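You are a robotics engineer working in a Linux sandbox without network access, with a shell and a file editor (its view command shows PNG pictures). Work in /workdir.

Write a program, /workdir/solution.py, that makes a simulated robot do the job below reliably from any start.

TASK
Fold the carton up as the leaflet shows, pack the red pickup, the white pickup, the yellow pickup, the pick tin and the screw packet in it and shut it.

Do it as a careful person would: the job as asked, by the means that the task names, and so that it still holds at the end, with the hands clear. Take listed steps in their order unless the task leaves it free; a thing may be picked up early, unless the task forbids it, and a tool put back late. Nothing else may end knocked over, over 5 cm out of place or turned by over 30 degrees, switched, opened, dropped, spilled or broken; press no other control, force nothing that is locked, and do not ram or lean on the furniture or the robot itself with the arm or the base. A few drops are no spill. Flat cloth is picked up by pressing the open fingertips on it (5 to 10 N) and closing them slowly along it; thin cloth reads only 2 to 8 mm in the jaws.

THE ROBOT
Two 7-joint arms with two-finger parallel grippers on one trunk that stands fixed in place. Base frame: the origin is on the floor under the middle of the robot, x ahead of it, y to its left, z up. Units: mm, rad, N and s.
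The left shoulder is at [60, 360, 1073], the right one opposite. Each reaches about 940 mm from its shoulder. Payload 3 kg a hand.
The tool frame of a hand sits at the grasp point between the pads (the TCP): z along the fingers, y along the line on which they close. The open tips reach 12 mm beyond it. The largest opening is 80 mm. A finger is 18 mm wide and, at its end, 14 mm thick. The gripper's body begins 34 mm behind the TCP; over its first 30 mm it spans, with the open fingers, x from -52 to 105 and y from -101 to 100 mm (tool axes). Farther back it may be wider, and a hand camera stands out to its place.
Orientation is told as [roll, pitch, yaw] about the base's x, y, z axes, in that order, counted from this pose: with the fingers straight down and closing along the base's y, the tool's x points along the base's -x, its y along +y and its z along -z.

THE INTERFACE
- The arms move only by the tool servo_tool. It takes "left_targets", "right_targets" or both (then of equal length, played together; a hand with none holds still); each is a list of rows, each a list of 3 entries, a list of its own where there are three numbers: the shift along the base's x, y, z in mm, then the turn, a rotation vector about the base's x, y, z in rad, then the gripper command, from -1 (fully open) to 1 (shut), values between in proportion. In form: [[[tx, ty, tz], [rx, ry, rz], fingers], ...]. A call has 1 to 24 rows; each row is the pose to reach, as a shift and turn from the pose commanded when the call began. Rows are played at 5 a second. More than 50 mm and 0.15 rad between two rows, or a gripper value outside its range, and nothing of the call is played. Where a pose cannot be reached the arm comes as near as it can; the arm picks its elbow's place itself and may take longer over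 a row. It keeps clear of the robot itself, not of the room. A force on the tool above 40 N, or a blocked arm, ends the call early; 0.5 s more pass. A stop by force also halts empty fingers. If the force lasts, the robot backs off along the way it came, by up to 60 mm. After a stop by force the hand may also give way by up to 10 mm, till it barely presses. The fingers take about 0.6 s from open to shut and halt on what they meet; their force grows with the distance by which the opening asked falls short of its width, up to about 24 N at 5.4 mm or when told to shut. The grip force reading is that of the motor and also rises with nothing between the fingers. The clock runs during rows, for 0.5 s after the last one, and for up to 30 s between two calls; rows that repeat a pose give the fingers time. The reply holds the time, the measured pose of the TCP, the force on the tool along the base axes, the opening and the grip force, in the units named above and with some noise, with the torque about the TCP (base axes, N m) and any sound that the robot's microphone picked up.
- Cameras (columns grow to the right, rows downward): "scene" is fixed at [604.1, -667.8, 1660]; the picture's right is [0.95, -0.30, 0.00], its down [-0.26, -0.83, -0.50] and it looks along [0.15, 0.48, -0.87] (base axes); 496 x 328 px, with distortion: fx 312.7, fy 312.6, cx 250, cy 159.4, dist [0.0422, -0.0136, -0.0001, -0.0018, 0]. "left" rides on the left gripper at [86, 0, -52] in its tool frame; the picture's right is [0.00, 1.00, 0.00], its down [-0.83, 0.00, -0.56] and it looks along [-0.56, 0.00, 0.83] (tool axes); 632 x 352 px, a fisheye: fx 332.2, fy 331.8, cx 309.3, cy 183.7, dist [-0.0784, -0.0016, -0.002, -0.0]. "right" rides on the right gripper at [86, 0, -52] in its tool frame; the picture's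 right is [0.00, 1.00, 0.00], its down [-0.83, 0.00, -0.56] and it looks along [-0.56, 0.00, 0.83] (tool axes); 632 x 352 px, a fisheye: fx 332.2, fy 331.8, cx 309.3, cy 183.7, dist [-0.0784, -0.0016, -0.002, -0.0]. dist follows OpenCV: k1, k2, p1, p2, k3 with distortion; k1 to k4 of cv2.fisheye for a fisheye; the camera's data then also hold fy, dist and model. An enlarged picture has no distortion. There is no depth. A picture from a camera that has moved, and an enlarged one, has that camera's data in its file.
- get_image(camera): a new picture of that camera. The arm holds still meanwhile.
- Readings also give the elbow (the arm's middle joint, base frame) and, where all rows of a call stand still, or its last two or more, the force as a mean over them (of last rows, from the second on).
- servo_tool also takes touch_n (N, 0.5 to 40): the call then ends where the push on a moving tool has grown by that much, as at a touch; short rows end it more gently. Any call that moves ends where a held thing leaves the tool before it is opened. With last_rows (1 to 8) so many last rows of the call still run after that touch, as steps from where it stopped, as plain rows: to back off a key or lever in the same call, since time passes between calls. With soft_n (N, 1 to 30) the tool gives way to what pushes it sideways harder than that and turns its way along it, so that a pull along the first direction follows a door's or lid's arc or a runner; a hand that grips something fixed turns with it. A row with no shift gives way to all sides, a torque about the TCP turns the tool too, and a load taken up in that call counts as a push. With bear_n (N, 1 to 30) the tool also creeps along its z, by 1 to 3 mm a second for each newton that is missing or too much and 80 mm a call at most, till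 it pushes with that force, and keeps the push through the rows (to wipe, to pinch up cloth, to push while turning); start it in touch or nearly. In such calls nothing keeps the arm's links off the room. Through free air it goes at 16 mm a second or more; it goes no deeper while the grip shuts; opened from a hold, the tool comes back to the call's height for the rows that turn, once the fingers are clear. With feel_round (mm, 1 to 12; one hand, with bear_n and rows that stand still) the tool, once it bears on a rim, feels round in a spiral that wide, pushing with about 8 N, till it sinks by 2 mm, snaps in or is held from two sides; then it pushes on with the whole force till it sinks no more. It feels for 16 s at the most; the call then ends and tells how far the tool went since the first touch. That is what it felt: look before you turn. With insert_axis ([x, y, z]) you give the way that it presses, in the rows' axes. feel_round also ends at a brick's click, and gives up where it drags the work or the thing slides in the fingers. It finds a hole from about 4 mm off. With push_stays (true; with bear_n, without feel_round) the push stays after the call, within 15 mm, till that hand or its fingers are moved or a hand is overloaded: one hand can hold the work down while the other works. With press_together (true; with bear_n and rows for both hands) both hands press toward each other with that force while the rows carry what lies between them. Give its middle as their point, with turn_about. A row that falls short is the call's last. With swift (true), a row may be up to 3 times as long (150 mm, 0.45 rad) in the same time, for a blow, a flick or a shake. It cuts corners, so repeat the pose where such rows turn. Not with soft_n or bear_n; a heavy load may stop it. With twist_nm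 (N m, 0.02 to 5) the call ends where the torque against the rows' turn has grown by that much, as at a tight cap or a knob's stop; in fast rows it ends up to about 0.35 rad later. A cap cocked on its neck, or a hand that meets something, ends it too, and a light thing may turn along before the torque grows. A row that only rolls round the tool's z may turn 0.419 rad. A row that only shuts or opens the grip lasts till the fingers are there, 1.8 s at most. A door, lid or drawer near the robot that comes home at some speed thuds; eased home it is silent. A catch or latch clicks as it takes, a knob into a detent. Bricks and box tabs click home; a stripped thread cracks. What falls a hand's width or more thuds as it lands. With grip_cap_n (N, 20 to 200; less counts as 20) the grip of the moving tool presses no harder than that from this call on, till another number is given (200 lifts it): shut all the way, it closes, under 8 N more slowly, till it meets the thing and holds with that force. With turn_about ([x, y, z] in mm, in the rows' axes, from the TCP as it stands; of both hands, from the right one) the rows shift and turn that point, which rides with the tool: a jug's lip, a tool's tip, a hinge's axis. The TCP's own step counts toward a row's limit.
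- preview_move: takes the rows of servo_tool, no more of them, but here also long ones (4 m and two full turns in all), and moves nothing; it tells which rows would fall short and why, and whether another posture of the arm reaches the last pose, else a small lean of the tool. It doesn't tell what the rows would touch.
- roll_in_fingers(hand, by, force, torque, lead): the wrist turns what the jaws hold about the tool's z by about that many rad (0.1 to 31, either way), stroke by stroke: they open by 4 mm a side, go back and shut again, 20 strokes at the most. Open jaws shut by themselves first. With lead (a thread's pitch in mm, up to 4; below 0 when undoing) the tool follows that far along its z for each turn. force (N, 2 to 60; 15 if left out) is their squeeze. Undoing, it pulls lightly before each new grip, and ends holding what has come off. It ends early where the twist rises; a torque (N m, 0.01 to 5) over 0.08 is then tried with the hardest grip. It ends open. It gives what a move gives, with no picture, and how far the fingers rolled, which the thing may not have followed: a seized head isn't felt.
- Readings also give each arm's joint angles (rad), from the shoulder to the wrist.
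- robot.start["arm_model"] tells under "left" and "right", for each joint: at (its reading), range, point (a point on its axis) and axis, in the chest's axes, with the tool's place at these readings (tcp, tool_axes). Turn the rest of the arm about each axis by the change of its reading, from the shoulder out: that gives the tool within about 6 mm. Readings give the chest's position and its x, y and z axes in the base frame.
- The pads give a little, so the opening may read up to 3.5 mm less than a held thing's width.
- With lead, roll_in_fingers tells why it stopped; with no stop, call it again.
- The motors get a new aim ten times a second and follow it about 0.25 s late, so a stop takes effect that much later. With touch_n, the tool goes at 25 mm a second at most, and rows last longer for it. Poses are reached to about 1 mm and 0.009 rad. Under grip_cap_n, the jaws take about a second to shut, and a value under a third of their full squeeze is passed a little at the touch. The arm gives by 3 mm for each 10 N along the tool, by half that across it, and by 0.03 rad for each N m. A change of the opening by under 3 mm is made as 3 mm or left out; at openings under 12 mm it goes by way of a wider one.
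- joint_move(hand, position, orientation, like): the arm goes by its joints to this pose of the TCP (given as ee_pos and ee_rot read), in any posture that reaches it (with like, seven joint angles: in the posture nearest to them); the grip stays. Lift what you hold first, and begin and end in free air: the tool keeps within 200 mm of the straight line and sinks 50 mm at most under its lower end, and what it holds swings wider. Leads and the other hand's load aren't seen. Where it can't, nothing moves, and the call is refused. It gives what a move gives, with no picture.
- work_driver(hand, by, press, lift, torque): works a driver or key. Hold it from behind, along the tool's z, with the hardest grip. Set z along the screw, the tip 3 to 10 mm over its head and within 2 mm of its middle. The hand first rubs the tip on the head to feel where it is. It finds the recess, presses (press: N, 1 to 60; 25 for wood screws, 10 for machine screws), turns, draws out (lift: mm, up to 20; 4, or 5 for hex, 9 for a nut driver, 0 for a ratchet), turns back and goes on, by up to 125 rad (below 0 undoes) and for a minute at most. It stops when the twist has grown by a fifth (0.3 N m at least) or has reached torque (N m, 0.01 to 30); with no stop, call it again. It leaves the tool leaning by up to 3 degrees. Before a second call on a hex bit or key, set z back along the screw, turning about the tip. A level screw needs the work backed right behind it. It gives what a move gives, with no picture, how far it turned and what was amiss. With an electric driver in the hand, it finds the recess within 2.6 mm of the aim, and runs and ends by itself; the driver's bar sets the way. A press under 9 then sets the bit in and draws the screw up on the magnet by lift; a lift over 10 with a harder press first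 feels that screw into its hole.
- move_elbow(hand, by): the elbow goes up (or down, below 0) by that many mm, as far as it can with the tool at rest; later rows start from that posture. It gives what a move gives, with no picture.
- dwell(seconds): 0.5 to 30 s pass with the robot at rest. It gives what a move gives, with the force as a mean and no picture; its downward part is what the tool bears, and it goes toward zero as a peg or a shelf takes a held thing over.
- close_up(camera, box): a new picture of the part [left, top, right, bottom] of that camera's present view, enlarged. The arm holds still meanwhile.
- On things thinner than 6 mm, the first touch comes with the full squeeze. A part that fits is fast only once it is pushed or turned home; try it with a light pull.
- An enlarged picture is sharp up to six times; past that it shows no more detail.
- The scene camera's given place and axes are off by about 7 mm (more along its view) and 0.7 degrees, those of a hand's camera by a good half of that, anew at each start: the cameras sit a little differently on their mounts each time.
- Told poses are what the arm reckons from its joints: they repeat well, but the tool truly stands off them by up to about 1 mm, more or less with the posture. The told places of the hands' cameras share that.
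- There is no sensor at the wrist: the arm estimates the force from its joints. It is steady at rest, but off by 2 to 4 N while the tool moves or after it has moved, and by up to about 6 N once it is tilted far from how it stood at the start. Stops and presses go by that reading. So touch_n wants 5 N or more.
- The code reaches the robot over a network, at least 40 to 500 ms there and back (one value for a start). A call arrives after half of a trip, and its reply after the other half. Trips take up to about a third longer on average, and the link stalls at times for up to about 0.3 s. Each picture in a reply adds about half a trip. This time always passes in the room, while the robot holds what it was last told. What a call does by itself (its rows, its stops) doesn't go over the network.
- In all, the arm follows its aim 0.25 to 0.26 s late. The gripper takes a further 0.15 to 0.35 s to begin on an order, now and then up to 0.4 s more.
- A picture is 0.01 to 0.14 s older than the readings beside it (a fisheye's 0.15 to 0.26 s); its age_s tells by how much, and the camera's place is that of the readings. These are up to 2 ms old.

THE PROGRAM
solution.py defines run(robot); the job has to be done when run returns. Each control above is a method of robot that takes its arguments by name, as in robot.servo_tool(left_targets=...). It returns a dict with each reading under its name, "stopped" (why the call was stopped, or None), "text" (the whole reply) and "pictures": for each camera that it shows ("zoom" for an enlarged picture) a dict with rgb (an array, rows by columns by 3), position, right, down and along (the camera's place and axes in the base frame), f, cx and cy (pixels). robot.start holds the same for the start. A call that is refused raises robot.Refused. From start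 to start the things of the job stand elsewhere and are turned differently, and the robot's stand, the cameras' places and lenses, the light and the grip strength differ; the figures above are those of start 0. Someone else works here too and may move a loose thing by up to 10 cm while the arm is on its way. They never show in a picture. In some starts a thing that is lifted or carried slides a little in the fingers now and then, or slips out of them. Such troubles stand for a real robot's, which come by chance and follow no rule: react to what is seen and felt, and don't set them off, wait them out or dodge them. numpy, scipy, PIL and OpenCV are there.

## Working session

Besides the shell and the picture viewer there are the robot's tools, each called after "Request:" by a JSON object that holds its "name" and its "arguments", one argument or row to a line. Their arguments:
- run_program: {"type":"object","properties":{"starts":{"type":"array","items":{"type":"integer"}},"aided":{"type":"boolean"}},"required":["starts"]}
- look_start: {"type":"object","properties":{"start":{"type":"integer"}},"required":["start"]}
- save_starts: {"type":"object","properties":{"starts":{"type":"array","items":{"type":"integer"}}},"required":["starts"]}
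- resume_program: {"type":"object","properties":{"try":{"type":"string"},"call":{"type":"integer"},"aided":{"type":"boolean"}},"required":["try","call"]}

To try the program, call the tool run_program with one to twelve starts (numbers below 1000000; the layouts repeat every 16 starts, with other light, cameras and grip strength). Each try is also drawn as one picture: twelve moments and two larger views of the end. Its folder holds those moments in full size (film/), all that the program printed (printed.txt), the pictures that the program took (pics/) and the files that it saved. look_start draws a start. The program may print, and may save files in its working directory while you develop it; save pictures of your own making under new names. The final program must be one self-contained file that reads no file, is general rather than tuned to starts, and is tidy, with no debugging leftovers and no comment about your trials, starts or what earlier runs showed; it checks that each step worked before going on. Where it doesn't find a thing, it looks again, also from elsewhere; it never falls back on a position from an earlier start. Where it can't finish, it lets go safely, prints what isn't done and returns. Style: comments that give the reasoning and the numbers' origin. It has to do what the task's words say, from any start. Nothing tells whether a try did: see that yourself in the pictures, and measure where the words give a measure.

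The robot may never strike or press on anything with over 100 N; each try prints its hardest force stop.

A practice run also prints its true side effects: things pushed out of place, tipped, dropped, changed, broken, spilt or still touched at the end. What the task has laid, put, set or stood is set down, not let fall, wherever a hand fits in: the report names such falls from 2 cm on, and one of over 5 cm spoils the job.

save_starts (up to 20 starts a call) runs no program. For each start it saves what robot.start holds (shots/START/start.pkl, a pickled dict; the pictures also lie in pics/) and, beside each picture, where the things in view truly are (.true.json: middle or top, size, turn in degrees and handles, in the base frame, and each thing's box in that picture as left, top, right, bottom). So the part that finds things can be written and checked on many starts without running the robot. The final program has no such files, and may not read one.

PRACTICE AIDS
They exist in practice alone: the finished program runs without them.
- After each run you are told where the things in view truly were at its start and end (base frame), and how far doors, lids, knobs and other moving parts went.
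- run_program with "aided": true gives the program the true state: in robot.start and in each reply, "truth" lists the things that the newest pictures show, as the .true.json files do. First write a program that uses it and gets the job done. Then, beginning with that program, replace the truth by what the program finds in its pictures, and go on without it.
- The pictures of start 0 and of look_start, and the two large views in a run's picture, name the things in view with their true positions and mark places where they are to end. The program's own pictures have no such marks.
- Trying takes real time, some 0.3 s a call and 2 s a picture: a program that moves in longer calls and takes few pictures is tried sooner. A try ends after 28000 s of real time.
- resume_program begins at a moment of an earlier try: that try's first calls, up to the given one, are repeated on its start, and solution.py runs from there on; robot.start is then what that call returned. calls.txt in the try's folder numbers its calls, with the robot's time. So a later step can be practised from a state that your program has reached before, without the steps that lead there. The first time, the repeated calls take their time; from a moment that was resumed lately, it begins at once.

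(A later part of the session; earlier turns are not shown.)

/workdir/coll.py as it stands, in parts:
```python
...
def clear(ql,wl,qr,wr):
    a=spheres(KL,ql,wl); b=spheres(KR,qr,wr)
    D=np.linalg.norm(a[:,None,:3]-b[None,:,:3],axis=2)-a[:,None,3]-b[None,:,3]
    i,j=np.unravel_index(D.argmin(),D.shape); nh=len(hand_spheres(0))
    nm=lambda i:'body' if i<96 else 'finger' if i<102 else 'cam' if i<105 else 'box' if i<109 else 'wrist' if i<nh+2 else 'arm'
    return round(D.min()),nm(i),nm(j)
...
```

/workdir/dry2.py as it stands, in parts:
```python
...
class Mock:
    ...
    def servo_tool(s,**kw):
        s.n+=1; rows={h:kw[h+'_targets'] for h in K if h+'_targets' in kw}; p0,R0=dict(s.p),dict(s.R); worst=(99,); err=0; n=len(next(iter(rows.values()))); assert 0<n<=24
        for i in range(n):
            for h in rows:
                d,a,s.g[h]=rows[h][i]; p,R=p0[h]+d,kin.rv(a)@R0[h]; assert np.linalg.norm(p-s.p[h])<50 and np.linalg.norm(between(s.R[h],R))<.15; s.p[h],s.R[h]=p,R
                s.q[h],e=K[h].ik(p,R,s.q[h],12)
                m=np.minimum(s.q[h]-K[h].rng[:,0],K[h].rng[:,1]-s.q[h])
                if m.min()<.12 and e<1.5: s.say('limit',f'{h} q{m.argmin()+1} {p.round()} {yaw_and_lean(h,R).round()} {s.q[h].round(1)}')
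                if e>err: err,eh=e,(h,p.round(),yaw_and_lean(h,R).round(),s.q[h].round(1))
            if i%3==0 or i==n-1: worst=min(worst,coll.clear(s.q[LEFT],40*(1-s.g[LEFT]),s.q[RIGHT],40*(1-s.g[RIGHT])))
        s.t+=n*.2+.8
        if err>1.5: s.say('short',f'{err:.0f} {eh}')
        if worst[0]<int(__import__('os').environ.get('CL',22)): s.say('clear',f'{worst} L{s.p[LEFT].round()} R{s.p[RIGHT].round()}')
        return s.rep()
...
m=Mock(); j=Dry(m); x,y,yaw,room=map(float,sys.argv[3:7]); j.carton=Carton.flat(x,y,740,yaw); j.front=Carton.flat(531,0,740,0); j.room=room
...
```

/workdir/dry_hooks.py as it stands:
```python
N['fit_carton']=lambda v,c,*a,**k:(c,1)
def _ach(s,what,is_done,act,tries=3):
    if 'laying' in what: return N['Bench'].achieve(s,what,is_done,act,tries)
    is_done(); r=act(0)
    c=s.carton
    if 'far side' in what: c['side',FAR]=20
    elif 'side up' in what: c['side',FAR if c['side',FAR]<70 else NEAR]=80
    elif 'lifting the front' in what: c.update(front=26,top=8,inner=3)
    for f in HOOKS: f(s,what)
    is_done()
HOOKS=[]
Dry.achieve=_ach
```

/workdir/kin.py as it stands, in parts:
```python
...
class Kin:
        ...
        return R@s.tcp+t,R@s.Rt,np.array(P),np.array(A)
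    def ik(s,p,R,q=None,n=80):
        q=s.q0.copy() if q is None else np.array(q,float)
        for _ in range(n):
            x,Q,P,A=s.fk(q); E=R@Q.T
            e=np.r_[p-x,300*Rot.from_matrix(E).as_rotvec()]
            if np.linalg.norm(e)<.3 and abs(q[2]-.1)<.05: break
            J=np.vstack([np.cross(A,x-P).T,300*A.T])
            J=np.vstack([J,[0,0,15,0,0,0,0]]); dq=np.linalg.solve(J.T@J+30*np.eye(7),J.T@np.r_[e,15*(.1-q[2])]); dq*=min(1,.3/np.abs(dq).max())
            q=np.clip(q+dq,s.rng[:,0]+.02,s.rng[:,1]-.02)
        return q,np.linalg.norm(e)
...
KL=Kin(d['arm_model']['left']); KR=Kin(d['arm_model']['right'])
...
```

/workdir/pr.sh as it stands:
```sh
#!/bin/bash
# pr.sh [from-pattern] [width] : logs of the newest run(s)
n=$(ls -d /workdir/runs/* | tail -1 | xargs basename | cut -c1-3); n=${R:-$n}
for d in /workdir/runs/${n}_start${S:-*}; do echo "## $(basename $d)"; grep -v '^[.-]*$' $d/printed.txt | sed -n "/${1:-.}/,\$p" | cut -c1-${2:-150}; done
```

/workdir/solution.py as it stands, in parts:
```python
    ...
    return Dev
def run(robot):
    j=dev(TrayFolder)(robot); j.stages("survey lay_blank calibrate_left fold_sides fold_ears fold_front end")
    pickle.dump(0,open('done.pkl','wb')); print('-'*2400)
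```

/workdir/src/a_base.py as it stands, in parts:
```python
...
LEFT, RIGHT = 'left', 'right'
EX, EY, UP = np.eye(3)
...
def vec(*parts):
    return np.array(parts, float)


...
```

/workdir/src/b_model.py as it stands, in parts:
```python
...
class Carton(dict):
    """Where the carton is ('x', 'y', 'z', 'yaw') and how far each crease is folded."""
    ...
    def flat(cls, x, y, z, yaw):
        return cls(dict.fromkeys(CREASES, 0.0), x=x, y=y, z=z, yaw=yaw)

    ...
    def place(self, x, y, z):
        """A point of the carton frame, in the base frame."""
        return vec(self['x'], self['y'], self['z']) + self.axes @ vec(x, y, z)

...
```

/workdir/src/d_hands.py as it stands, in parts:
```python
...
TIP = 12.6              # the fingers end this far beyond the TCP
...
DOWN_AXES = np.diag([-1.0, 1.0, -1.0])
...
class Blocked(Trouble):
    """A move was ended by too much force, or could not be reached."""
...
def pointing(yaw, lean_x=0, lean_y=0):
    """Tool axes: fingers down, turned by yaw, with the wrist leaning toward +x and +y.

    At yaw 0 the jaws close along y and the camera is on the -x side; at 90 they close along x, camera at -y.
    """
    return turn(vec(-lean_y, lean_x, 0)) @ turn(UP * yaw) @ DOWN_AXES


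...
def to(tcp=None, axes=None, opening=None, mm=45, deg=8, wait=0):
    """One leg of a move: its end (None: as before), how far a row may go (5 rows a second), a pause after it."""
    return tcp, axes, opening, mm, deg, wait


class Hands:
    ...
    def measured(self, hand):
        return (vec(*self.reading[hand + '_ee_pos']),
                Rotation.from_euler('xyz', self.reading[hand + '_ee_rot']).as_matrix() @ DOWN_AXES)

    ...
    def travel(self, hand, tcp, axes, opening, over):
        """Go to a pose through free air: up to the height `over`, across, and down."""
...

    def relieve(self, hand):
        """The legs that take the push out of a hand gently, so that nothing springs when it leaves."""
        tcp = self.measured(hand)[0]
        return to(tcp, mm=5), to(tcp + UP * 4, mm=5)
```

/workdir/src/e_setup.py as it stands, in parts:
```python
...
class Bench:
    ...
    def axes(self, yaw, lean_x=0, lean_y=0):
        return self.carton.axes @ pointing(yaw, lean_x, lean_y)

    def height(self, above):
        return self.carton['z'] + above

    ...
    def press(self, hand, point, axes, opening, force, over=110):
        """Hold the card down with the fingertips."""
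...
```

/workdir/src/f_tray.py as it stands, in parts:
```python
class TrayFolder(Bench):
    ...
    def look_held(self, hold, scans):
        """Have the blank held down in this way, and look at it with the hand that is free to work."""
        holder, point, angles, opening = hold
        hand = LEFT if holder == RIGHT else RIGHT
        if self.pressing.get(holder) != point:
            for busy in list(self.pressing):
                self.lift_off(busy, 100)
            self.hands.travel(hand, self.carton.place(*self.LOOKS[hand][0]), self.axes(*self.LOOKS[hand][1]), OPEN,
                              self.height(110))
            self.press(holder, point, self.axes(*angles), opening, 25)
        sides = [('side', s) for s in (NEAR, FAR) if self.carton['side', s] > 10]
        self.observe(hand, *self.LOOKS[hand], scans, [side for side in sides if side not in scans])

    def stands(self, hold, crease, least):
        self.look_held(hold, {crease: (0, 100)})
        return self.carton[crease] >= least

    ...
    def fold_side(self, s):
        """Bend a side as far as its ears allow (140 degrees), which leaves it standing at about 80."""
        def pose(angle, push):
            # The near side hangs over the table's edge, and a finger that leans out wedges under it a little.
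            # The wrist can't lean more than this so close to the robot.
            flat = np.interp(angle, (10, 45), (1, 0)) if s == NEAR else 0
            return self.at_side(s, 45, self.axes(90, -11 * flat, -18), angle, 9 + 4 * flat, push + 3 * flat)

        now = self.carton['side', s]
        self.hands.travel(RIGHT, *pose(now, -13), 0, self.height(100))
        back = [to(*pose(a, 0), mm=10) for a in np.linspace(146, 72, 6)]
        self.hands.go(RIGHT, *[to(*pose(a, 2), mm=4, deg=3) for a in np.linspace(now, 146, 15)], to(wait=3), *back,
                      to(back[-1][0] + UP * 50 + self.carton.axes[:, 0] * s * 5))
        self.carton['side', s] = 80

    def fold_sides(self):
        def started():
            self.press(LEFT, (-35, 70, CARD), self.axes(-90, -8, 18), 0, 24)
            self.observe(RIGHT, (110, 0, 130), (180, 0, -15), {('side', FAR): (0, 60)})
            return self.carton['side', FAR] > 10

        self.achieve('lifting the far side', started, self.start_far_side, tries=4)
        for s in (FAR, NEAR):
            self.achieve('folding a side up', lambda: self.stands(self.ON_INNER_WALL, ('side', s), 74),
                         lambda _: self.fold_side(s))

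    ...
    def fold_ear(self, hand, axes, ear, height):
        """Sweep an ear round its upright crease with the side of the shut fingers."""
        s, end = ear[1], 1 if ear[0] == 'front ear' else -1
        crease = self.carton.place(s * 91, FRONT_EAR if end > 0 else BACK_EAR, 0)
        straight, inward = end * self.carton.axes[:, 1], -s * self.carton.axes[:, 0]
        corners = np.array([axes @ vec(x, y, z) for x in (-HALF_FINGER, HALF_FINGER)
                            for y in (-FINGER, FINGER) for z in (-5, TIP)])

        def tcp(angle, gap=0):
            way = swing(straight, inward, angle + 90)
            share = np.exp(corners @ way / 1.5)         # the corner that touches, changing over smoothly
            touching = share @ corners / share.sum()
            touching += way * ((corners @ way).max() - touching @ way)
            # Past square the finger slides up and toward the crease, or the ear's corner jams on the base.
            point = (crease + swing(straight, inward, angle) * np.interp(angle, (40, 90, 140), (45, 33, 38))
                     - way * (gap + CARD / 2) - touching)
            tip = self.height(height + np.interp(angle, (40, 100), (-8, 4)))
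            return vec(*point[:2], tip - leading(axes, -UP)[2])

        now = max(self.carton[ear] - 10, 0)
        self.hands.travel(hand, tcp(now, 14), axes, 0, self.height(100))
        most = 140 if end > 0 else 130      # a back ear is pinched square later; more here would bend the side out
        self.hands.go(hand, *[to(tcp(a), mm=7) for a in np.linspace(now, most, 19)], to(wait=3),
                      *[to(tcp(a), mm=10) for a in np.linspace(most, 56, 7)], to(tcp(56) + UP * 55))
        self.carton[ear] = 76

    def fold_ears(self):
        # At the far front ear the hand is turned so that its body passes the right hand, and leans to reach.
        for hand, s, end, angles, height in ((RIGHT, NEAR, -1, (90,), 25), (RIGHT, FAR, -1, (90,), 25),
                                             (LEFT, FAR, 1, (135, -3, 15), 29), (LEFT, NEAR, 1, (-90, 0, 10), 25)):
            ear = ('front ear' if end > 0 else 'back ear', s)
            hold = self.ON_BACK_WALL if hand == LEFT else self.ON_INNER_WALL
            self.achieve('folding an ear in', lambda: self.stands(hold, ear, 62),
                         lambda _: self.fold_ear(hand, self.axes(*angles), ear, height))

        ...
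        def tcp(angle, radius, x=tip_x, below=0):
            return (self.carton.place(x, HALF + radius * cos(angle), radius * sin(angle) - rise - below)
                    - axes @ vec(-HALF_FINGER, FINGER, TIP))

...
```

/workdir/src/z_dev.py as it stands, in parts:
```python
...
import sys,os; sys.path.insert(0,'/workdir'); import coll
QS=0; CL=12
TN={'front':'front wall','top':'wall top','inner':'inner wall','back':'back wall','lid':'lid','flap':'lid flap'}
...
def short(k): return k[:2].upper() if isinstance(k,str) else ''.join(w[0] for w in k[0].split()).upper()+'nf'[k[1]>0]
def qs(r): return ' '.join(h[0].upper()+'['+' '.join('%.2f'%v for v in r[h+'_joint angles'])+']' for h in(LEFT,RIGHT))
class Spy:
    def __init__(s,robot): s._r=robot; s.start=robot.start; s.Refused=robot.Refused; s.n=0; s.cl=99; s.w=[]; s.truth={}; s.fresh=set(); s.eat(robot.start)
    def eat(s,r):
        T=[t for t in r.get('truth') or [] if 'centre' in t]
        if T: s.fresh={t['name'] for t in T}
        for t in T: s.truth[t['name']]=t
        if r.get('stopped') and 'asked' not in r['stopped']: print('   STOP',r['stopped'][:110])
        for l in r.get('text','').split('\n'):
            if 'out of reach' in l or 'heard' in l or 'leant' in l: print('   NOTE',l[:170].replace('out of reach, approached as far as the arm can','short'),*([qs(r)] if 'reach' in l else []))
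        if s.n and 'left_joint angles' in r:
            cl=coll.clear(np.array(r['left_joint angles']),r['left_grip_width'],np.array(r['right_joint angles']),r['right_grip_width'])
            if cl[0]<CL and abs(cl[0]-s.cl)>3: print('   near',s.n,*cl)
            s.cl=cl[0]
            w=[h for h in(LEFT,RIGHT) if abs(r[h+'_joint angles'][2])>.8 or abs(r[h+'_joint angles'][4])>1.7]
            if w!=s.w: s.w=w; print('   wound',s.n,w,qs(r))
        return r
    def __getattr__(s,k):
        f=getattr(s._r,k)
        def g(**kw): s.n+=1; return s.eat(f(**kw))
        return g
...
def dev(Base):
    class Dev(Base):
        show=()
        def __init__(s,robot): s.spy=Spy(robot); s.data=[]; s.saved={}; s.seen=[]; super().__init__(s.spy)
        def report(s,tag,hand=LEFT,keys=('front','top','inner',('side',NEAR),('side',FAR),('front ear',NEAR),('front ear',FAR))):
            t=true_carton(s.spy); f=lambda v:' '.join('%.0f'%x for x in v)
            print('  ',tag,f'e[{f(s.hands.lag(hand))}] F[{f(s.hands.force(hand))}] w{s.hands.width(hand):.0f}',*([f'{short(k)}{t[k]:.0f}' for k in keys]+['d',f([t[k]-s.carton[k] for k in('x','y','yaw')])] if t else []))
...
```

View /workdir/runs/066_start15/film.png

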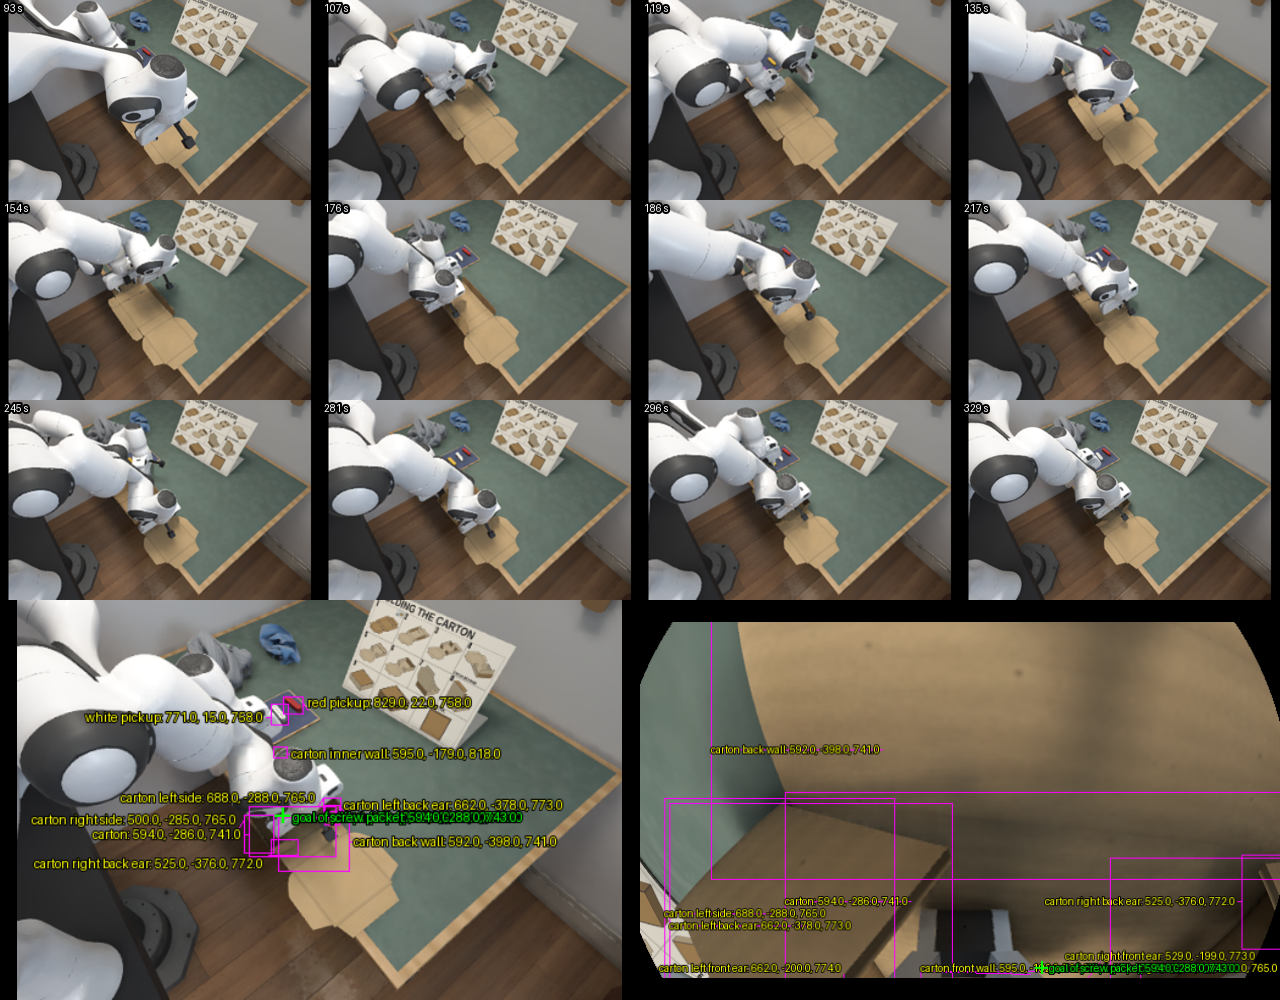

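```bash
cd /workdir; sed -i 's/def ik(s,p,R,q=None,n=80):/def ik(s,p,R,q=None,n=80,q3=.1):/; s/abs(q\[2\]-.1)/abs(q[2]-q3)/; s/15\*(.1-q\[2\])/15*(q3-q[2])/' kin.py; cat > t5.py <<'E'
import glob,numpy as np,kin,coll
src=''.join(open(f).read() for f in sorted(glob.glob('/workdir/src/[a-x]_*.py'))); exec(src)
print(coll.clear(np.array([0.65,0.78,0.14,1.60,-0.21,0.52,-0.68]),40,np.array([0.02,0.62,0.08,2.19,0.57,0.16,-2.03]),0))
for cy in(-286,-164):
  c=Carton.flat(593,cy,740,0)
  QL=[]
  for y,z in((95,95),(67,77),(66,49),(43,52)):
    ax=pointing(-90,-11,10); p=c.place(-35,y,z)-ax@vec(0,-26.8,TIP); QL.append(kin.KL.ik(p,ax,[.6,.8,.1,1.6,-.2,.5,-.7])[0])
  for x,lx,ly in((25,-10,-9),(25,-10,0),(-25,10,-9),(-25,10,0)):
    ax=pointing(90,lx,ly); p=c.place(x,-50,16); out=[]
    for q3 in(.1,.5,.9,-.4):
        q=np.array([.2-q3,.6,q3,2.2,0,.3,-1.5]); q,e=kin.KR.ik(p,ax,q,200,q3)
        out.append(f'{min(coll.clear(l,40,q,0) for l in QL)[0]:4d} {q.round(1)}' if q3 in(.9,) else f'{min(coll.clear(l,40,q,0) for l in QL)[0]:4d}')
    print(cy,x,lx,ly,*out)
E
python t5.py
```

```text
(17, 'box', 'wrist')
-286 25 -10 -9  -44   30   29 [-1.   1.   0.9  2.1 -1.3  0.5 -0.8]  -41
-286 25 -10 0    7   11   11 [-0.9  0.9  0.9  2.1 -1.4  0.6 -0.6]  -82
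-286 -25 10 -9  -24    9   23 [-0.9  0.9  0.9  2.1 -0.8  0.8 -1.1]  -43
-286 -25 10 0  -26    8    9 [-0.9  0.9  0.9  2.1 -1.   0.9 -0.9]  -66
-164 25 -10 -9    1   29   29 [-0.7  1.   0.9  2.1 -1.4  0.5 -0.5]  -53
-164 25 -10 0   11   11   11 [-0.7  1.   0.9  2.1 -1.4  0.7 -0.4]  -49
-164 -25 10 -9   -7   23   23 [-0.7  0.9  0.9  2.1 -0.8  0.7 -0.9]  -35
-164 -25 10 0   -6    9    9 [-0.6  0.9  0.9  2.1 -0.9  0.9 -0.7]  -46
```

```bash
cd /workdir; python - <<'E'
s=open('src/d_hands.py').read()
s=s.replace('''    def relieve(self, hand):''','''    def swing_elbow(self, hand, by):
        """Swing the elbow to the robot's right by about so many rad, with the tool at rest in free air."""
        like = vec(*self.reading[hand + '_joint angles']) + by * vec(-1, 0.2, 1, 0, -1.5, 0.2, 1)
        try:
            self.reading = self.robot.joint_move(
                hand=hand, position=list(self.tcp[hand]), like=list(like),
                orientation=list(Rotation.from_matrix(self.axes[hand] @ DOWN_AXES).as_euler('xyz')))
        except self.robot.Refused as refusal:
            raise Blocked(f'a move was refused: {refusal}')
        self.tcp[hand], self.axes[hand] = self.measured(hand)

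    def relieve(self, hand):''')
open('src/d_hands.py','w').write(s)
s=open('src/f_tray.py').read()
s=s.replace("""            self.press(holder, point, self.axes(*angles), opening, 25)
""","""            if hold == self.ON_BASE:    # with its elbow out, the right wrist leaves room for the left hand
                self.hands.travel(RIGHT, self.carton.place(*point) + UP * 130, self.axes(*angles), 0, self.height(110))
                self.hands.swing_elbow(RIGHT, 0.7 - self.hands.reading['right_joint angles'][2])
                self.report(qs(self.hands.reading))
            self.press(holder, point, self.axes(*angles), opening, 25)
            self.report(qs(self.hands.reading))
""")
open('src/f_tray.py','w').write(s)
E
./mk TrayFolder "survey lay_blank calibrate_left fold_sides fold_ears fold_front end"
```

```text
(no output)
```

Request:
{"name": "resume_program", "arguments": {
  "try": "066_start15",
  "call": 124,
  "aided": true
}}

```text
start 15: the program ran to its end; ended at 355 s after 30 calls; force stops 1, the hardest at 40 N; side effects: px box inner is still touched; picture: runs/067_start15/film.png
truly, at the start (base frame, mm): carton middle [699.0, -320.0, 741.0], turned 163.0 degrees; red pickup middle [829.0, 22.0, 758.0], turned -86.0 degrees; carton inside top [699.0, -321.0, 743.0], turned 163.0 degrees; white pickup middle [771.0, 15.0, 758.0], turned -95.0 degrees; yellow pickup middle [713.0, 7.0, 758.0], turned -88.0 degrees; pick tin middle [640.0, 54.0, 757.0], turned -80.0 degrees; screw packet middle [639.0, -26.0, 757.0], turned -96.0 degrees; grey t-shirt middle [715.0, 306.0, 781.0], its own corners (two of the hem, then the upper outer ends) [[579.0, 350.0, 742.0], [715.0, 324.0, 741.0], [629.0, 229.0, 743.0], [645.0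, 384.0, 741.0]], the middle of its top edge [854.0, 297.0, 749.0], 13% lying open; packing board middle [724.0, 13.0, 744.0], turned -90.0 degrees; carton right back ear middle [560.0, -393.0, 741.0], turned to 0.0 degrees (shut 90.0, open 0.0); carton right side middle [593.0, -287.0, 741.0], turned to 0.0 degrees (shut 90.0, open 0.0); carton right lid wing middle [538.0, -501.0, 741.0], turned to 0.0 degrees (shut 90.0, open 0.0); carton right front ear middle [626.0, -179.0, 741.0], turned to -0.0 degrees (shut 90.0, open 0.0); carton back wall middle [666.0, -426.0, 741.0], turned to -0.0 degrees (shut 90.0, open 0.0); carton inner wall middle [748.0, -160.0, 741.0], turned to 0.0 degrees (shut 90.0, open 0.0); carton lid middle [635.0, -527.0, 741.0], turned to -0.0 degrees (shut 90.0, open 0.0)
truly, at the end (base frame, mm): carton middle [595.0, -295.0, 741.0], turned -179.0 degrees; red pickup middle [829.0, 22.0, 758.0], turned -86.0 degrees; carton inside top [595.0, -297.0, 743.0], turned -179.0 degrees; white pickup middle [771.0, 15.0, 758.0], turned -95.0 degrees; yellow pickup middle [713.0, 7.0, 758.0], turned -88.0 degrees; pick tin middle [640.0, 54.0, 757.0], turned -80.0 degrees; screw packet middle [639.0, -26.0, 757.0], turned -96.0 degrees; carton wall top middle [594.0, -213.0, 791.0], turned to 73.9 degrees (shut 90.0, open 0.0); carton inner wall middle [594.0, -240.0, 794.0], turned to 10.4 degrees (shut 90.0, open 0.0); carton right front ear middle [533.0, -222.0, 768.0], turned to 109.4 degrees (shut 90.0, open 0.0); carton front wall middle [594.0, -209.0, 766.0], turned to 90.8 degrees (shut 90.0, open 0.0); carton left front ear middle [654.0, -217.0, 768.0], turned to 101.6 degrees (shut 90.0, open 0.0); carton right side middle [506.0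, -296.0, 766.0], turned to 85.3 degrees (shut 90.0, open 0.0); carton left back ear middle [658.0, -385.0, 768.0], turned to 74.8 degrees (shut 90.0, open 0.0); carton right back ear middle [534.0, -386.0, 768.0], turned to 75.1 degrees (shut 90.0, open 0.0); carton left side middle [683.0, -294.0, 766.0], turned to 86.1 degrees (shut 90.0, open 0.0)
truly, parts that move: carton right back ear turns from 90 (shut) to 0 (open) degrees: 0 at the start, -0.8 to 133.9 on the way, 75.1 at the end; carton right side turns from 90 (shut) to 0 (open) degrees: 0 at the start, 0 to 85.3 on the way, 85.3 at the end; carton right lid wing turns from 90 (shut) to 0 (open) degrees: 0 at the start, 0 to 0 on the way, -0 at the end; carton right front ear turns from 90 (shut) to 0 (open) degrees: -0 at the start, -0.8 to 136.6 on the way, 109.4 at the end; carton back wall turns from 90 (shut) to 0 (open) degrees: -0 at the start, -0.1 to 0.2 on the way, 0 at the end; carton inner wall turns from 90 (shut) to 0 (open) degrees: 0 at the start, 0 to 13.8 on the way, 10.4 at the end; carton lid turns from 90 (shut) to 0 (open) degrees: -0 at the start, -0 to 0.4 on the way, 0 at the end; carton wall top turns from 90 (shut) to 0 (open) degrees: -0.5 at the start, -0.5 to 73.9 on the way, 73.9 at the end
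s limit at 40 N (the readings are from after the stop); the commanded pose is now the measured one
---------------------------------------------------------------------------------------------------------------------------------------------------------------------------------------------------------------------------------------------------------------------------------------------------------------------------------------------------------------------------------------------------------------------------------------------------------------------------------------------------------------------------------------------------------------------------------------------------------------------------------------------------------------------------------------------------------------------------------------------------------------------------------------------------------------------------------------------------------------------------------------------------------------------------------------------------------------------------------------------------------------------------------------------------------------------------------------------------------------------------------------------------------------------------------------------------------------------------------------------------------------------------------------------------------------------------------------------------------------------------------------------------------------------------------------------------------------------------------------------------------------------------------------------------------------------------------------------------------------------------------------------------------------------------------------------------------------------------------------------------------------------------------------------------------------------------------------------------------------------------------------------------------------------------------------------------------------------------------------------------------------------------------------------------------------------------------------------------------------------------------------------------------------------------------------------------------------------------------------------------------------------------------------------------------------------------------------------------------------------------------------------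---------------------------------------------------------------------------------------------------
```

```bash
cd /workdir; ./pr.sh . 200
```

```text
## 067_start15
restored 066_start15 fold_front
== fold_front call 124 t285
   wound 128 ['right'] L[0.54 0.74 0.25 1.48 -0.13 0.87 -0.79] R[-0.85 0.45 0.82 2.30 -0.42 0.39 -1.28]
   L[0.54 0.74 0.25 1.48 -0.13 0.87 -0.79] R[-0.85 0.45 0.82 2.30 -0.42 0.39 -1.28] e[-0 1 0] F[2 0 0] w80 FR0 TO-0 IN0 Sn76 Sf70 FEn77 FEf76 d -1 -0 0
   wound 129 [] L[0.54 0.74 0.25 1.48 -0.13 0.87 -0.79] R[-0.59 0.67 0.53 2.20 -0.61 0.24 -1.15]
   L[0.54 0.74 0.25 1.48 -0.13 0.87 -0.79] R[-0.52 0.71 0.46 2.18 -0.65 0.18 -1.11] e[-1 1 1] F[1 -0 0] w80 FR0 TO-0 IN0 Sn76 Sf70 FEn77 FEf76 d -1 -0 0
  see133 l q0.78 594 -286 -1.1 err 1.4 0.4 -0.1 FR1/0 TO-2/-0 IN-2/0 Sn76/76 Sf73/70
  see140 l q0.79 594 -286 -1.2 err 0.3 0.0 -0.2 FR29/30 TO4/1 IN0/1 Sn76/75 Sf72/70
   curl e[-0 1 0] F[1 4 2] w40 FR95 TO10 IN8 Sn74 Sf70 FEn108 FEf105 d -0 -0 0
   77 e[-0 -0 5] F[1 2 7] w40 FR96 TO21 IN13 Sn73 Sf70 FEn110 FEf106 d -0 -0 0
   66 e[-0 -1 6] F[2 1 9] w39 FR95 TO34 IN13 Sn73 Sf71 FEn108 FEf109 d -0 -0 0
   57 e[-0 -2 7] F[1 -1 12] w39 FR92 TO53 IN13 Sn77 Sf76 FEn110 FEf111 d -0 -0 0
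   49 e[-0 -3 10] F[1 -3 14] w39 FR91 TO63 IN13 Sn81 Sf80 FEn111 FEf112 d -0 -0 0
   wound 150 ['right'] L[0.79 1.03 0.10 1.21 -0.17 0.65 -0.64] R[-1.07 0.42 0.92 2.32 -0.35 0.44 -1.46]
   pivot e[1 -1 5] F[2 -0 5] w40 FR92 TO70 IN12 Sn83 Sf84 FEn118 FEf117 d -1 -5 2
   43 e[1 -2 13] F[-2 6 20] w39 FR92 TO70 IN12 Sn84 Sf84 FEn119 FEf117 d -1 -5 2
   35 e[1 -2 20] F[-4 9 33] w38 FR92 TO70 IN14 Sn84 Sf84 FEn119 FEf118 d -0 -6 2
   STOP stopped in row 3 (left hand): the force on the tool passed its limit at 40 N (the readings are from after the 
TROUBLE stopped in row 3 (left hand): the force on the tool passed its limit at 40 N (the readings are from after the stop); the commanded pose is now the measured one
```

```bash
cd /workdir; python - <<'E'
s=open('src/f_tray.py').read()
s=s.replace("back = [to(*pose(a, 0), mm=10) for a in np.linspace(146, 72, 6)]","back = [to(*pose(a, 0), mm=10) for a in np.linspace(156, 76, 6)]").replace("np.linspace(now, 146, 15)","np.linspace(now, 156, 16)")
s=s.replace("tip = self.height(height + np.interp(angle, (40, 100), (-8, 4)))","tip = self.height(np.interp(angle, (40, 100, 108, 135), (height - 8, height + 4, height + 4, height - 12)))")
s=s.replace("""        most = 140 if end > 0 else 130 ""","""        most = 140 if end > 0 else 134 """)
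s=s.replace("self.stands(self.ON_INNER_WALL, ('side', s), 74)","self.stands(self.ON_INNER_WALL, ('side', s), 78)")
s=s.replace("self.look_held(hold, {crease: (0, 100)})","self.look_held(hold, {crease: (-14, 104)})")
s=s.replace("now = max(self.carton[ear] - 10, 0)","now = self.carton[ear] - 6")
s=s.replace("                self.report(qs(self.hands.reading))\n","").replace("            self.report(qs(self.hands.reading))\n","")
open('src/f_tray.py','w').write(s)
s=open('src/z_dev.py').read()
s=s.replace("abs(r[h+'_joint angles'][2])>.8 or abs(r[h+'_joint angles'][4])>1.7","abs(r[h+'_joint angles'][2])>1.1 or abs(r[h+'_joint angles'][4])>2.3")
open('src/z_dev.py','w').write(s)
E
./mk TrayFolder "survey lay_blank calibrate_left fold_sides fold_ears fold_front end"
```

```text
(no output)
```

Request:
{"name": "resume_program", "arguments": {
  "try": "061_start15",
  "call": 45,
  "aided": true
}}

```text
start 15: the program ran to its end; ended at 313 s after 89 calls; force stops 0; side effects: px box back is still touched; picture: runs/068_start15/film.png
truly, at the start (base frame, mm): carton middle [699.0, -320.0, 741.0], turned 163.0 degrees; red pickup middle [829.0, 22.0, 758.0], turned -86.0 degrees; carton inside top [699.0, -321.0, 743.0], turned 163.0 degrees; white pickup middle [771.0, 15.0, 758.0], turned -95.0 degrees; yellow pickup middle [713.0, 7.0, 758.0], turned -88.0 degrees; pick tin middle [640.0, 54.0, 757.0], turned -80.0 degrees; screw packet middle [639.0, -26.0, 757.0], turned -96.0 degrees; grey t-shirt middle [715.0, 306.0, 781.0], its own corners (two of the hem, then the upper outer ends) [[579.0, 350.0, 742.0], [715.0, 324.0, 741.0], [629.0, 229.0, 743.0], [645.0, 384.0, 741.0]], the middle of its top edge [854.0, 297.0, 749.0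], 13% lying open; packing board middle [724.0, 13.0, 744.0], turned -90.0 degrees; carton right back ear middle [560.0, -393.0, 741.0], turned to 0.0 degrees (shut 90.0, open 0.0); carton right side middle [593.0, -287.0, 741.0], turned to 0.0 degrees (shut 90.0, open 0.0); carton right lid wing middle [538.0, -501.0, 741.0], turned to 0.0 degrees (shut 90.0, open 0.0); carton right front ear middle [626.0, -179.0, 741.0], turned to -0.0 degrees (shut 90.0, open 0.0); carton back wall middle [666.0, -426.0, 741.0], turned to -0.0 degrees (shut 90.0, open 0.0); carton inner wall middle [748.0, -160.0, 741.0], turned to 0.0 degrees (shut 90.0, open 0.0); carton lid middle [635.0, -527.0, 741.0], turned to -0.0 degrees (shut 90.0, open 0.0)
truly, at the end (base frame, mm): carton middle [598.0, -284.0, 742.0], turned -179.0 degrees; red pickup middle [829.0, 22.0, 758.0], turned -86.0 degrees; carton inside top [598.0, -285.0, 743.0], turned -179.0 degrees; white pickup middle [771.0, 15.0, 758.0], turned -95.0 degrees; yellow pickup middle [713.0, 7.0, 758.0], turned -88.0 degrees; pick tin middle [640.0, 54.0, 757.0], turned -80.0 degrees; screw packet middle [639.0, -26.0, 757.0], turned -96.0 degrees; carton back wall middle [600.0, -395.0, 741.0], turned to -0.0 degrees (shut 90.0, open 0.0); carton right back ear middle [534.0, -368.0, 771.0], turned to 89.0 degrees (shut 90.0, open 0.0); carton left back ear middle [666.0, -369.0, 772.0], turned to 83.3 degrees (shut 90.0, open 0.0); carton lid middle [601.0, -501.0, 742.0], turned to 0.2 degrees (shut 90.0, open 0.0); carton right lid wing middle [500.0, -506.0, 742.0], turned to -0.0 degrees (shut 90.0, open 0.0); carton left lid wing middle [702.0, -503.0, 742.0], turned to 0.1 degrees (shut 90.0, open 0.0); carton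 wall top middle [596.0, -145.0, 742.0], turned to -0.5 degrees (shut 90.0, open 0.0); carton inner wall middle [596.0, -117.0, 742.0], turned to 0.5 degrees (shut 90.0, open 0.0); carton right side middle [506.0, -285.0, 766.0], turned to 77.3 degrees (shut 90.0, open 0.0)
truly, parts that move: carton right back ear turns from 90 (shut) to 0 (open) degrees: 0 at the start, -11.8 to 142.5 on the way, 89 at the end; carton right side turns from 90 (shut) to 0 (open) degrees: 0 at the start, 0 to 142.7 on the way, 77.3 at the end; carton right lid wing turns from 90 (shut) to 0 (open) degrees: 0 at the start, 0 to 0 on the way, -0 at the end; carton right front ear turns from 90 (shut) to 0 (open) degrees: -0 at the start, -11.6 to -0 on the way, -5.2 at the end; carton back wall turns from 90 (shut) to 0 (open) degrees: -0 at the start, -0.1 to -0 on the way, -0 at the end; carton inner wall turns from 90 (shut) to 0 (open) degrees: 0 at the start, 0 to 2.7 on the way, 0.5 at the end; carton lid turns from 90 (shut) to 0 (open) degrees: -0 at the start, -0 to 0.4 on the way, 0.2 at the end; carton front wall turns from 90 (shut) to 0 (open) degrees: -0 at the start, -3.2 to 0.1 on the way, -0 at the end
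 0.4 err 1.4 0.3 -0.6 FEf-5/-4 Sn79/77 Sf77/75
TROUBLE folding an ear in (a pose was out of reach)
---------------------------------------------------------------------------------------------------------------------------------------------------------------------------------------------------------------------------------------------------------------------------------------------------------------------------------------------------------------------------------------------------------------------------------------------------------------------------------------------------------------------------------------------------------------------------------------------------------------------------------------------------------------------------------------------------------------------------------------------------------------------------------------------------------------------------------------------------------------------------------------------------------------------------------------------------------------------------------------------------------------------------------------------------------------------------------------------------------------------------------------------------------------------------------------------------------------------------------------------------------------------------------------------------------------------------------------------------------------------------------------------------------------------------------------------------------------------------------------------------------------------------------------------------------------------------------------------------------------------------------------------------------------------------------------------------------------------------------------------------------------------------------------------------------------------------------------------------------------------------------------------------------------------------------------------------------------------------------------------------------------------------------------------------------------------------------------------------------------------------------------------------------------------------------------------------------------------------------------------------------------------------------------------------------------------------------------------------------------------------------------------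---------------------------------------------------------------------------------------------------
```

```bash
cd /workdir; ./pr.sh . 200
```

```text
## 068_start15
restored 065_start15 fold_sides
== fold_sides call 45 t94
  see50 r q0.74 592 -284 -1.3 err -1.2 0.5 -0.3 Sf1/-0
  see56 r q0.74 589 -285 -1.7 err -0.8 0.3 -0.7 Sf25/25
  see63 r q0.93 590 -285 -1.7 err 0.3 0.2 -0.7 Sf25/25
  see70 r q0.86 590 -286 -1.8 err 1.3 -0.2 -0.8 Sf83/82
  see73 r q0.85 590 -286 -1.8 err 1.1 -0.5 -0.8 Sn-0/0 Sf83/82
  see80 r q0.82 595 -287 -0.5 err 0.4 -0.5 -0.5 Sn83/82 Sf83/82
== fold_ears call 80 t185
  see83 r q0.84 595 -286 -0.5 err 0.3 -0.3 -0.5 BEn-4/-6 Sn83/82 Sf83/82
  see90 r q0.84 599 -284 0.6 err 0.5 -1.3 -0.4 BEn89/89 Sn78/77 Sf83/82
  see93 r q0.84 599 -284 0.5 err 0.6 -0.7 -0.5 BEf-4/-5 Sn78/77 Sf83/82
  see100 r q0.86 598 -284 0.4 err 0.3 -1.2 -0.6 BEf81/83 Sn78/77 Sf77/75
  see107 l q0.88 599 -283 0.4 err 0.8 -0.2 -0.6 FEf-5/-4 Sn79/77 Sf77/75
   NOTE left hand short: row 21 (row 21: the arm is stretched; short by 11.0 mm and 0.0 rad) L[0.47 1.46 0.53 0.48 -0.37 1.06 -3.27] R[-0.10 0.59 -0.00 2.15 0.56 0.49 -2.19]
  see116 l q0.89 599 -283 0.4 err 0.6 -0.4 -0.6 FEf-4/-4 Sn79/77 Sf77/75
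   NOTE left hand short: row 21 (row 21: the arm is stretched; short by 11.0 mm and 0.0 rad) L[0.51 1.46 0.44 0.45 -0.27 1.07 -3.29] R[-0.10 0.59 0.00 2.15 0.56 0.49 -2.19]
  see125 l q0.87 599 -283 0.4 err 1.0 0.6 -0.6 FEf-5/-4 Sn79/77 Sf77/75
   NOTE left hand short: row 21 (row 21: the arm is stretched; short by 11.0 mm and 0.0 rad) L[0.48 1.48 0.55 0.45 -0.39 1.08 -3.27] R[-0.10 0.59 -0.00 2.15 0.56 0.49 -2.19]
  see134 l q0.88 599 -284 0.4 err 1.4 0.3 -0.6 FEf-5/-4 Sn79/77 Sf77/75
TROUBLE folding an ear in (a pose was out of reach)
```

```bash
cd /workdir; python - <<'E'
s=open('dry2.py').read()
s=s.replace("if m.min()<.12 and e<1.5:","if (m.min()<.12 or s.q[h][3]<.75) and e<1.5:").replace("q{m.argmin()+1}","q{m.argmin()+1 if m.min()<.12 else 4}")
open('dry2.py','w').write(s)
s=open('src/z_dev.py').read()
s=s.replace("super().__init__(s.spy)\n","""super().__init__(s.spy); s.hook()
        def hook(s):
            H=s.hands; tg=H.together
            def together(paths,**o):
                import traceback
                w=[f.name for f in traceback.extract_stack()]; k=next((k for k in TRACE if k in w and 'travel' not in w),None)
                if not k or o: return tg(paths,**o)
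                step,keys=TRACE[k]; n=len(next(iter(paths.values())))
                for i in range(0,n,step):
                    tg({h:l[i:i+step] for h,l in paths.items()}); s.report(f'{k[:5]}{min(i+step,n)}',list(paths)[-1],keys)
            H.together=together
""")
s=s.replace("QS=0; CL=12","QS=0; CL=12; TRACE={}\nKEY={short_:k for k in TN for short_ in [k[:2].upper() if isinstance(k,str) else ''.join(w[0] for w in k[0].split()).upper()+'nf'[k[1]>0]]} if 0 else None")
s=s.replace("\nKEY={short_:k for k in TN for short_ in [k[:2].upper() if isinstance(k,str) else ''.join(w[0] for w in k[0].split()).upper()+'nf'[k[1]>0]]} if 0 else None","")
s=s.replace("class Spy:","def trace(fn,step,keys): TRACE[fn]=step,[k for n in keys.split() for k in TN if short(k)==n]\nclass Spy:")
open('src/z_dev.py','w').write(s)
s=open('mk').read()
s=s.replace("def run(robot):\n","def run(robot):\n    ${3:-pass}\n")
open('mk','w').write(s)
s=open('src/f_tray.py').read()
s=s.replace("(135, -3, 15)","(135, -12, 13)")
open('src/f_tray.py','w').write(s)
E
./mk TrayFolder "survey lay_blank calibrate_left fold_sides fold_ears end" "trace('fold_ear',3,'Sn Sf BEn BEf FEn FEf')";  CL=0 ./dr TrayFolder "lay_blank calibrate_left fold_sides fold_ears fold_front" "699 -320 -17 -72" "721 -164 -7 70"
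```

```text
  fold_front/roll_front clear (-11, 'box', 'wrist') L[ 582. -187.  848.] R[ 625. -329.  744.]
  fold_front/roll_front/lift_off clear (-62, 'wrist', 'wrist') L[ 581. -249.  812.] R[ 625. -329.  764.]
dry 99 calls 297 s [62, -286, 0]
  fold_front/roll_front clear (-24, 'wrist', 'wrist') L[ 581. -127.  812.] R[ 625. -208.  744.]
  fold_front/roll_front/lift_off clear (-24, 'wrist', 'wrist') L[ 581. -127.  812.] R[ 625. -208.  764.]
dry 93 calls 276 s [62, -164, 0]
```

Request:
{"name": "resume_program", "arguments": {
  "try": "068_start15",
  "call": 80,
  "aided": true
}}

```text
start 15: the program ran to its end; ended at 311 s after 72 calls; force stops 0; side effects: px box back is still touched; picture: runs/069_start15/film.png
truly, at the start (base frame, mm): carton middle [699.0, -320.0, 741.0], turned 163.0 degrees; red pickup middle [829.0, 22.0, 758.0], turned -86.0 degrees; carton inside top [699.0, -321.0, 743.0], turned 163.0 degrees; white pickup middle [771.0, 15.0, 758.0], turned -95.0 degrees; yellow pickup middle [713.0, 7.0, 758.0], turned -88.0 degrees; pick tin middle [640.0, 54.0, 757.0], turned -80.0 degrees; screw packet middle [639.0, -26.0, 757.0], turned -96.0 degrees; grey t-shirt middle [715.0, 306.0, 781.0], its own corners (two of the hem, then the upper outer ends) [[579.0, 350.0, 742.0], [715.0, 324.0, 741.0], [629.0, 229.0, 743.0], [645.0, 384.0, 741.0]], the middle of its top edge [854.0, 297.0, 749.0], 13% lying open; packing board middle [724.0, 13.0, 744.0], turned -90.0 degrees; carton right back ear middle [560.0, -393.0, 741.0], turned to 0.0 degrees (shut 90.0, open 0.0); carton right side middle [593.0, -287.0, 741.0], turned to 0.0 degrees (shut 90.0, open 0.0); carton right lid wing middle [538.0, -501.0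, 741.0], turned to 0.0 degrees (shut 90.0, open 0.0); carton right front ear middle [626.0, -179.0, 741.0], turned to -0.0 degrees (shut 90.0, open 0.0); carton back wall middle [666.0, -426.0, 741.0], turned to -0.0 degrees (shut 90.0, open 0.0); carton inner wall middle [748.0, -160.0, 741.0], turned to 0.0 degrees (shut 90.0, open 0.0); carton lid middle [635.0, -527.0, 741.0], turned to -0.0 degrees (shut 90.0, open 0.0)
truly, at the end (base frame, mm): carton middle [597.0, -284.0, 741.0], turned -179.0 degrees; red pickup middle [829.0, 22.0, 758.0], turned -86.0 degrees; carton inside top [597.0, -286.0, 743.0], turned -179.0 degrees; white pickup middle [771.0, 15.0, 758.0], turned -95.0 degrees; yellow pickup middle [713.0, 7.0, 758.0], turned -88.0 degrees; pick tin middle [640.0, 54.0, 757.0], turned -80.0 degrees; screw packet middle [639.0, -26.0, 757.0], turned -96.0 degrees; carton back wall middle [599.0, -395.0, 741.0], turned to -0.1 degrees (shut 90.0, open 0.0); carton right back ear middle [531.0, -372.0, 772.0], turned to 82.4 degrees (shut 90.0, open 0.0); carton left back ear middle [666.0, -369.0, 773.0], turned to 84.2 degrees (shut 90.0, open 0.0); carton lid middle [600.0, -501.0, 742.0], turned to 0.4 degrees (shut 90.0, open 0.0); carton right lid wing middle [499.0, -506.0, 742.0], turned to -0.0 degrees (shut 90.0, open 0.0); carton left lid wing middle [701.0, -503.0, 742.0], turned to 0.1 degrees (shut 90.0, open 0.0); carton left front ear middle [662.0, -195.0, 773.0], turned to 79.8 degrees (shut 90.0, open 0.0); carton right front ear middle [530.0, -196.0, 773.0], turned to 78.9 degrees (shut 90.0, open 0.0); carton wall top middle [595.0, -145.0, 742.0], turned to -0.4 degrees (shut 90.0, open 0.0)
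truly, parts that move: carton right back ear turns from 90 (shut) to 0 (open) degrees: 0 at the start, -11.8 to 144 on the way, 82.4 at the end; carton right side turns from 90 (shut) to 0 (open) degrees: 0 at the start, 0 to 142.7 on the way, 74 at the end; carton right lid wing turns from 90 (shut) to 0 (open) degrees: 0 at the start, 0 to 0 on the way, -0 at the end; carton right front ear turns from 90 (shut) to 0 (open) degrees: -0 at the start, -11.6 to 139.4 on the way, 78.9 at the end; carton back wall turns from 90 (shut) to 0 (open) degrees: -0 at the start, -7.8 to 0.5 on the way, -0.1 at the end; carton inner wall turns from 90 (shut) to 0 (open) degrees: 0 at the start, 0 to 2.7 on the way, 0.4 at the end; carton lid turns from 90 (shut) to 0 (open) degrees: -0 at the start, -0 to 2.3 on the way, 0.4 at the end; carton front wall turns from 90 (shut) to 0 (open) degrees: -0 at the start, -3.2 to 1.7 on the way, 0 at the end
 -0 1
  see152 l q0.92 598 -284 0.4 err 1.2 0.1 -0.6 FEn78/79 Sn74/74 Sf75/73
== end call 152 t311
-----------------------------------------------------------------------------------------------------------------------------------------------------------------------------------------------------------------------------------------------------------------------------------------------------------------------------------------------------------------------------------------------------------------------------------------------------------------------------------------------------------------------------------------------------------------------------------------------------------------------------------------------------------------------------------------------------------------------------------------------------------------------------------------------------------------------------------------------------------------------------------------------------------------------------------------------------------------------------------------------------------------------------------------------------------------------------------------------------------------------------------------------------------------------------------------------------------------------------------------------------------------------------------------------------------------------------------------------------------------------------------------------------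-------------------------------------------------------------------------------------------------------------------------------------------------------------------------------------------------------------------------------------------------------------------------------------------------------------------------------------------------------------------------------------------------------------------------------------------------------------------------------------------------------------------------------------------------------------------------------------------------------------------------------------------------------------------------------------------------------------------------------------------------------------------------------------------------------------------------------------------------------------------------------------------------------------------------------------------------------------------------------------------------------------------------------------------------------------------------------------------
```

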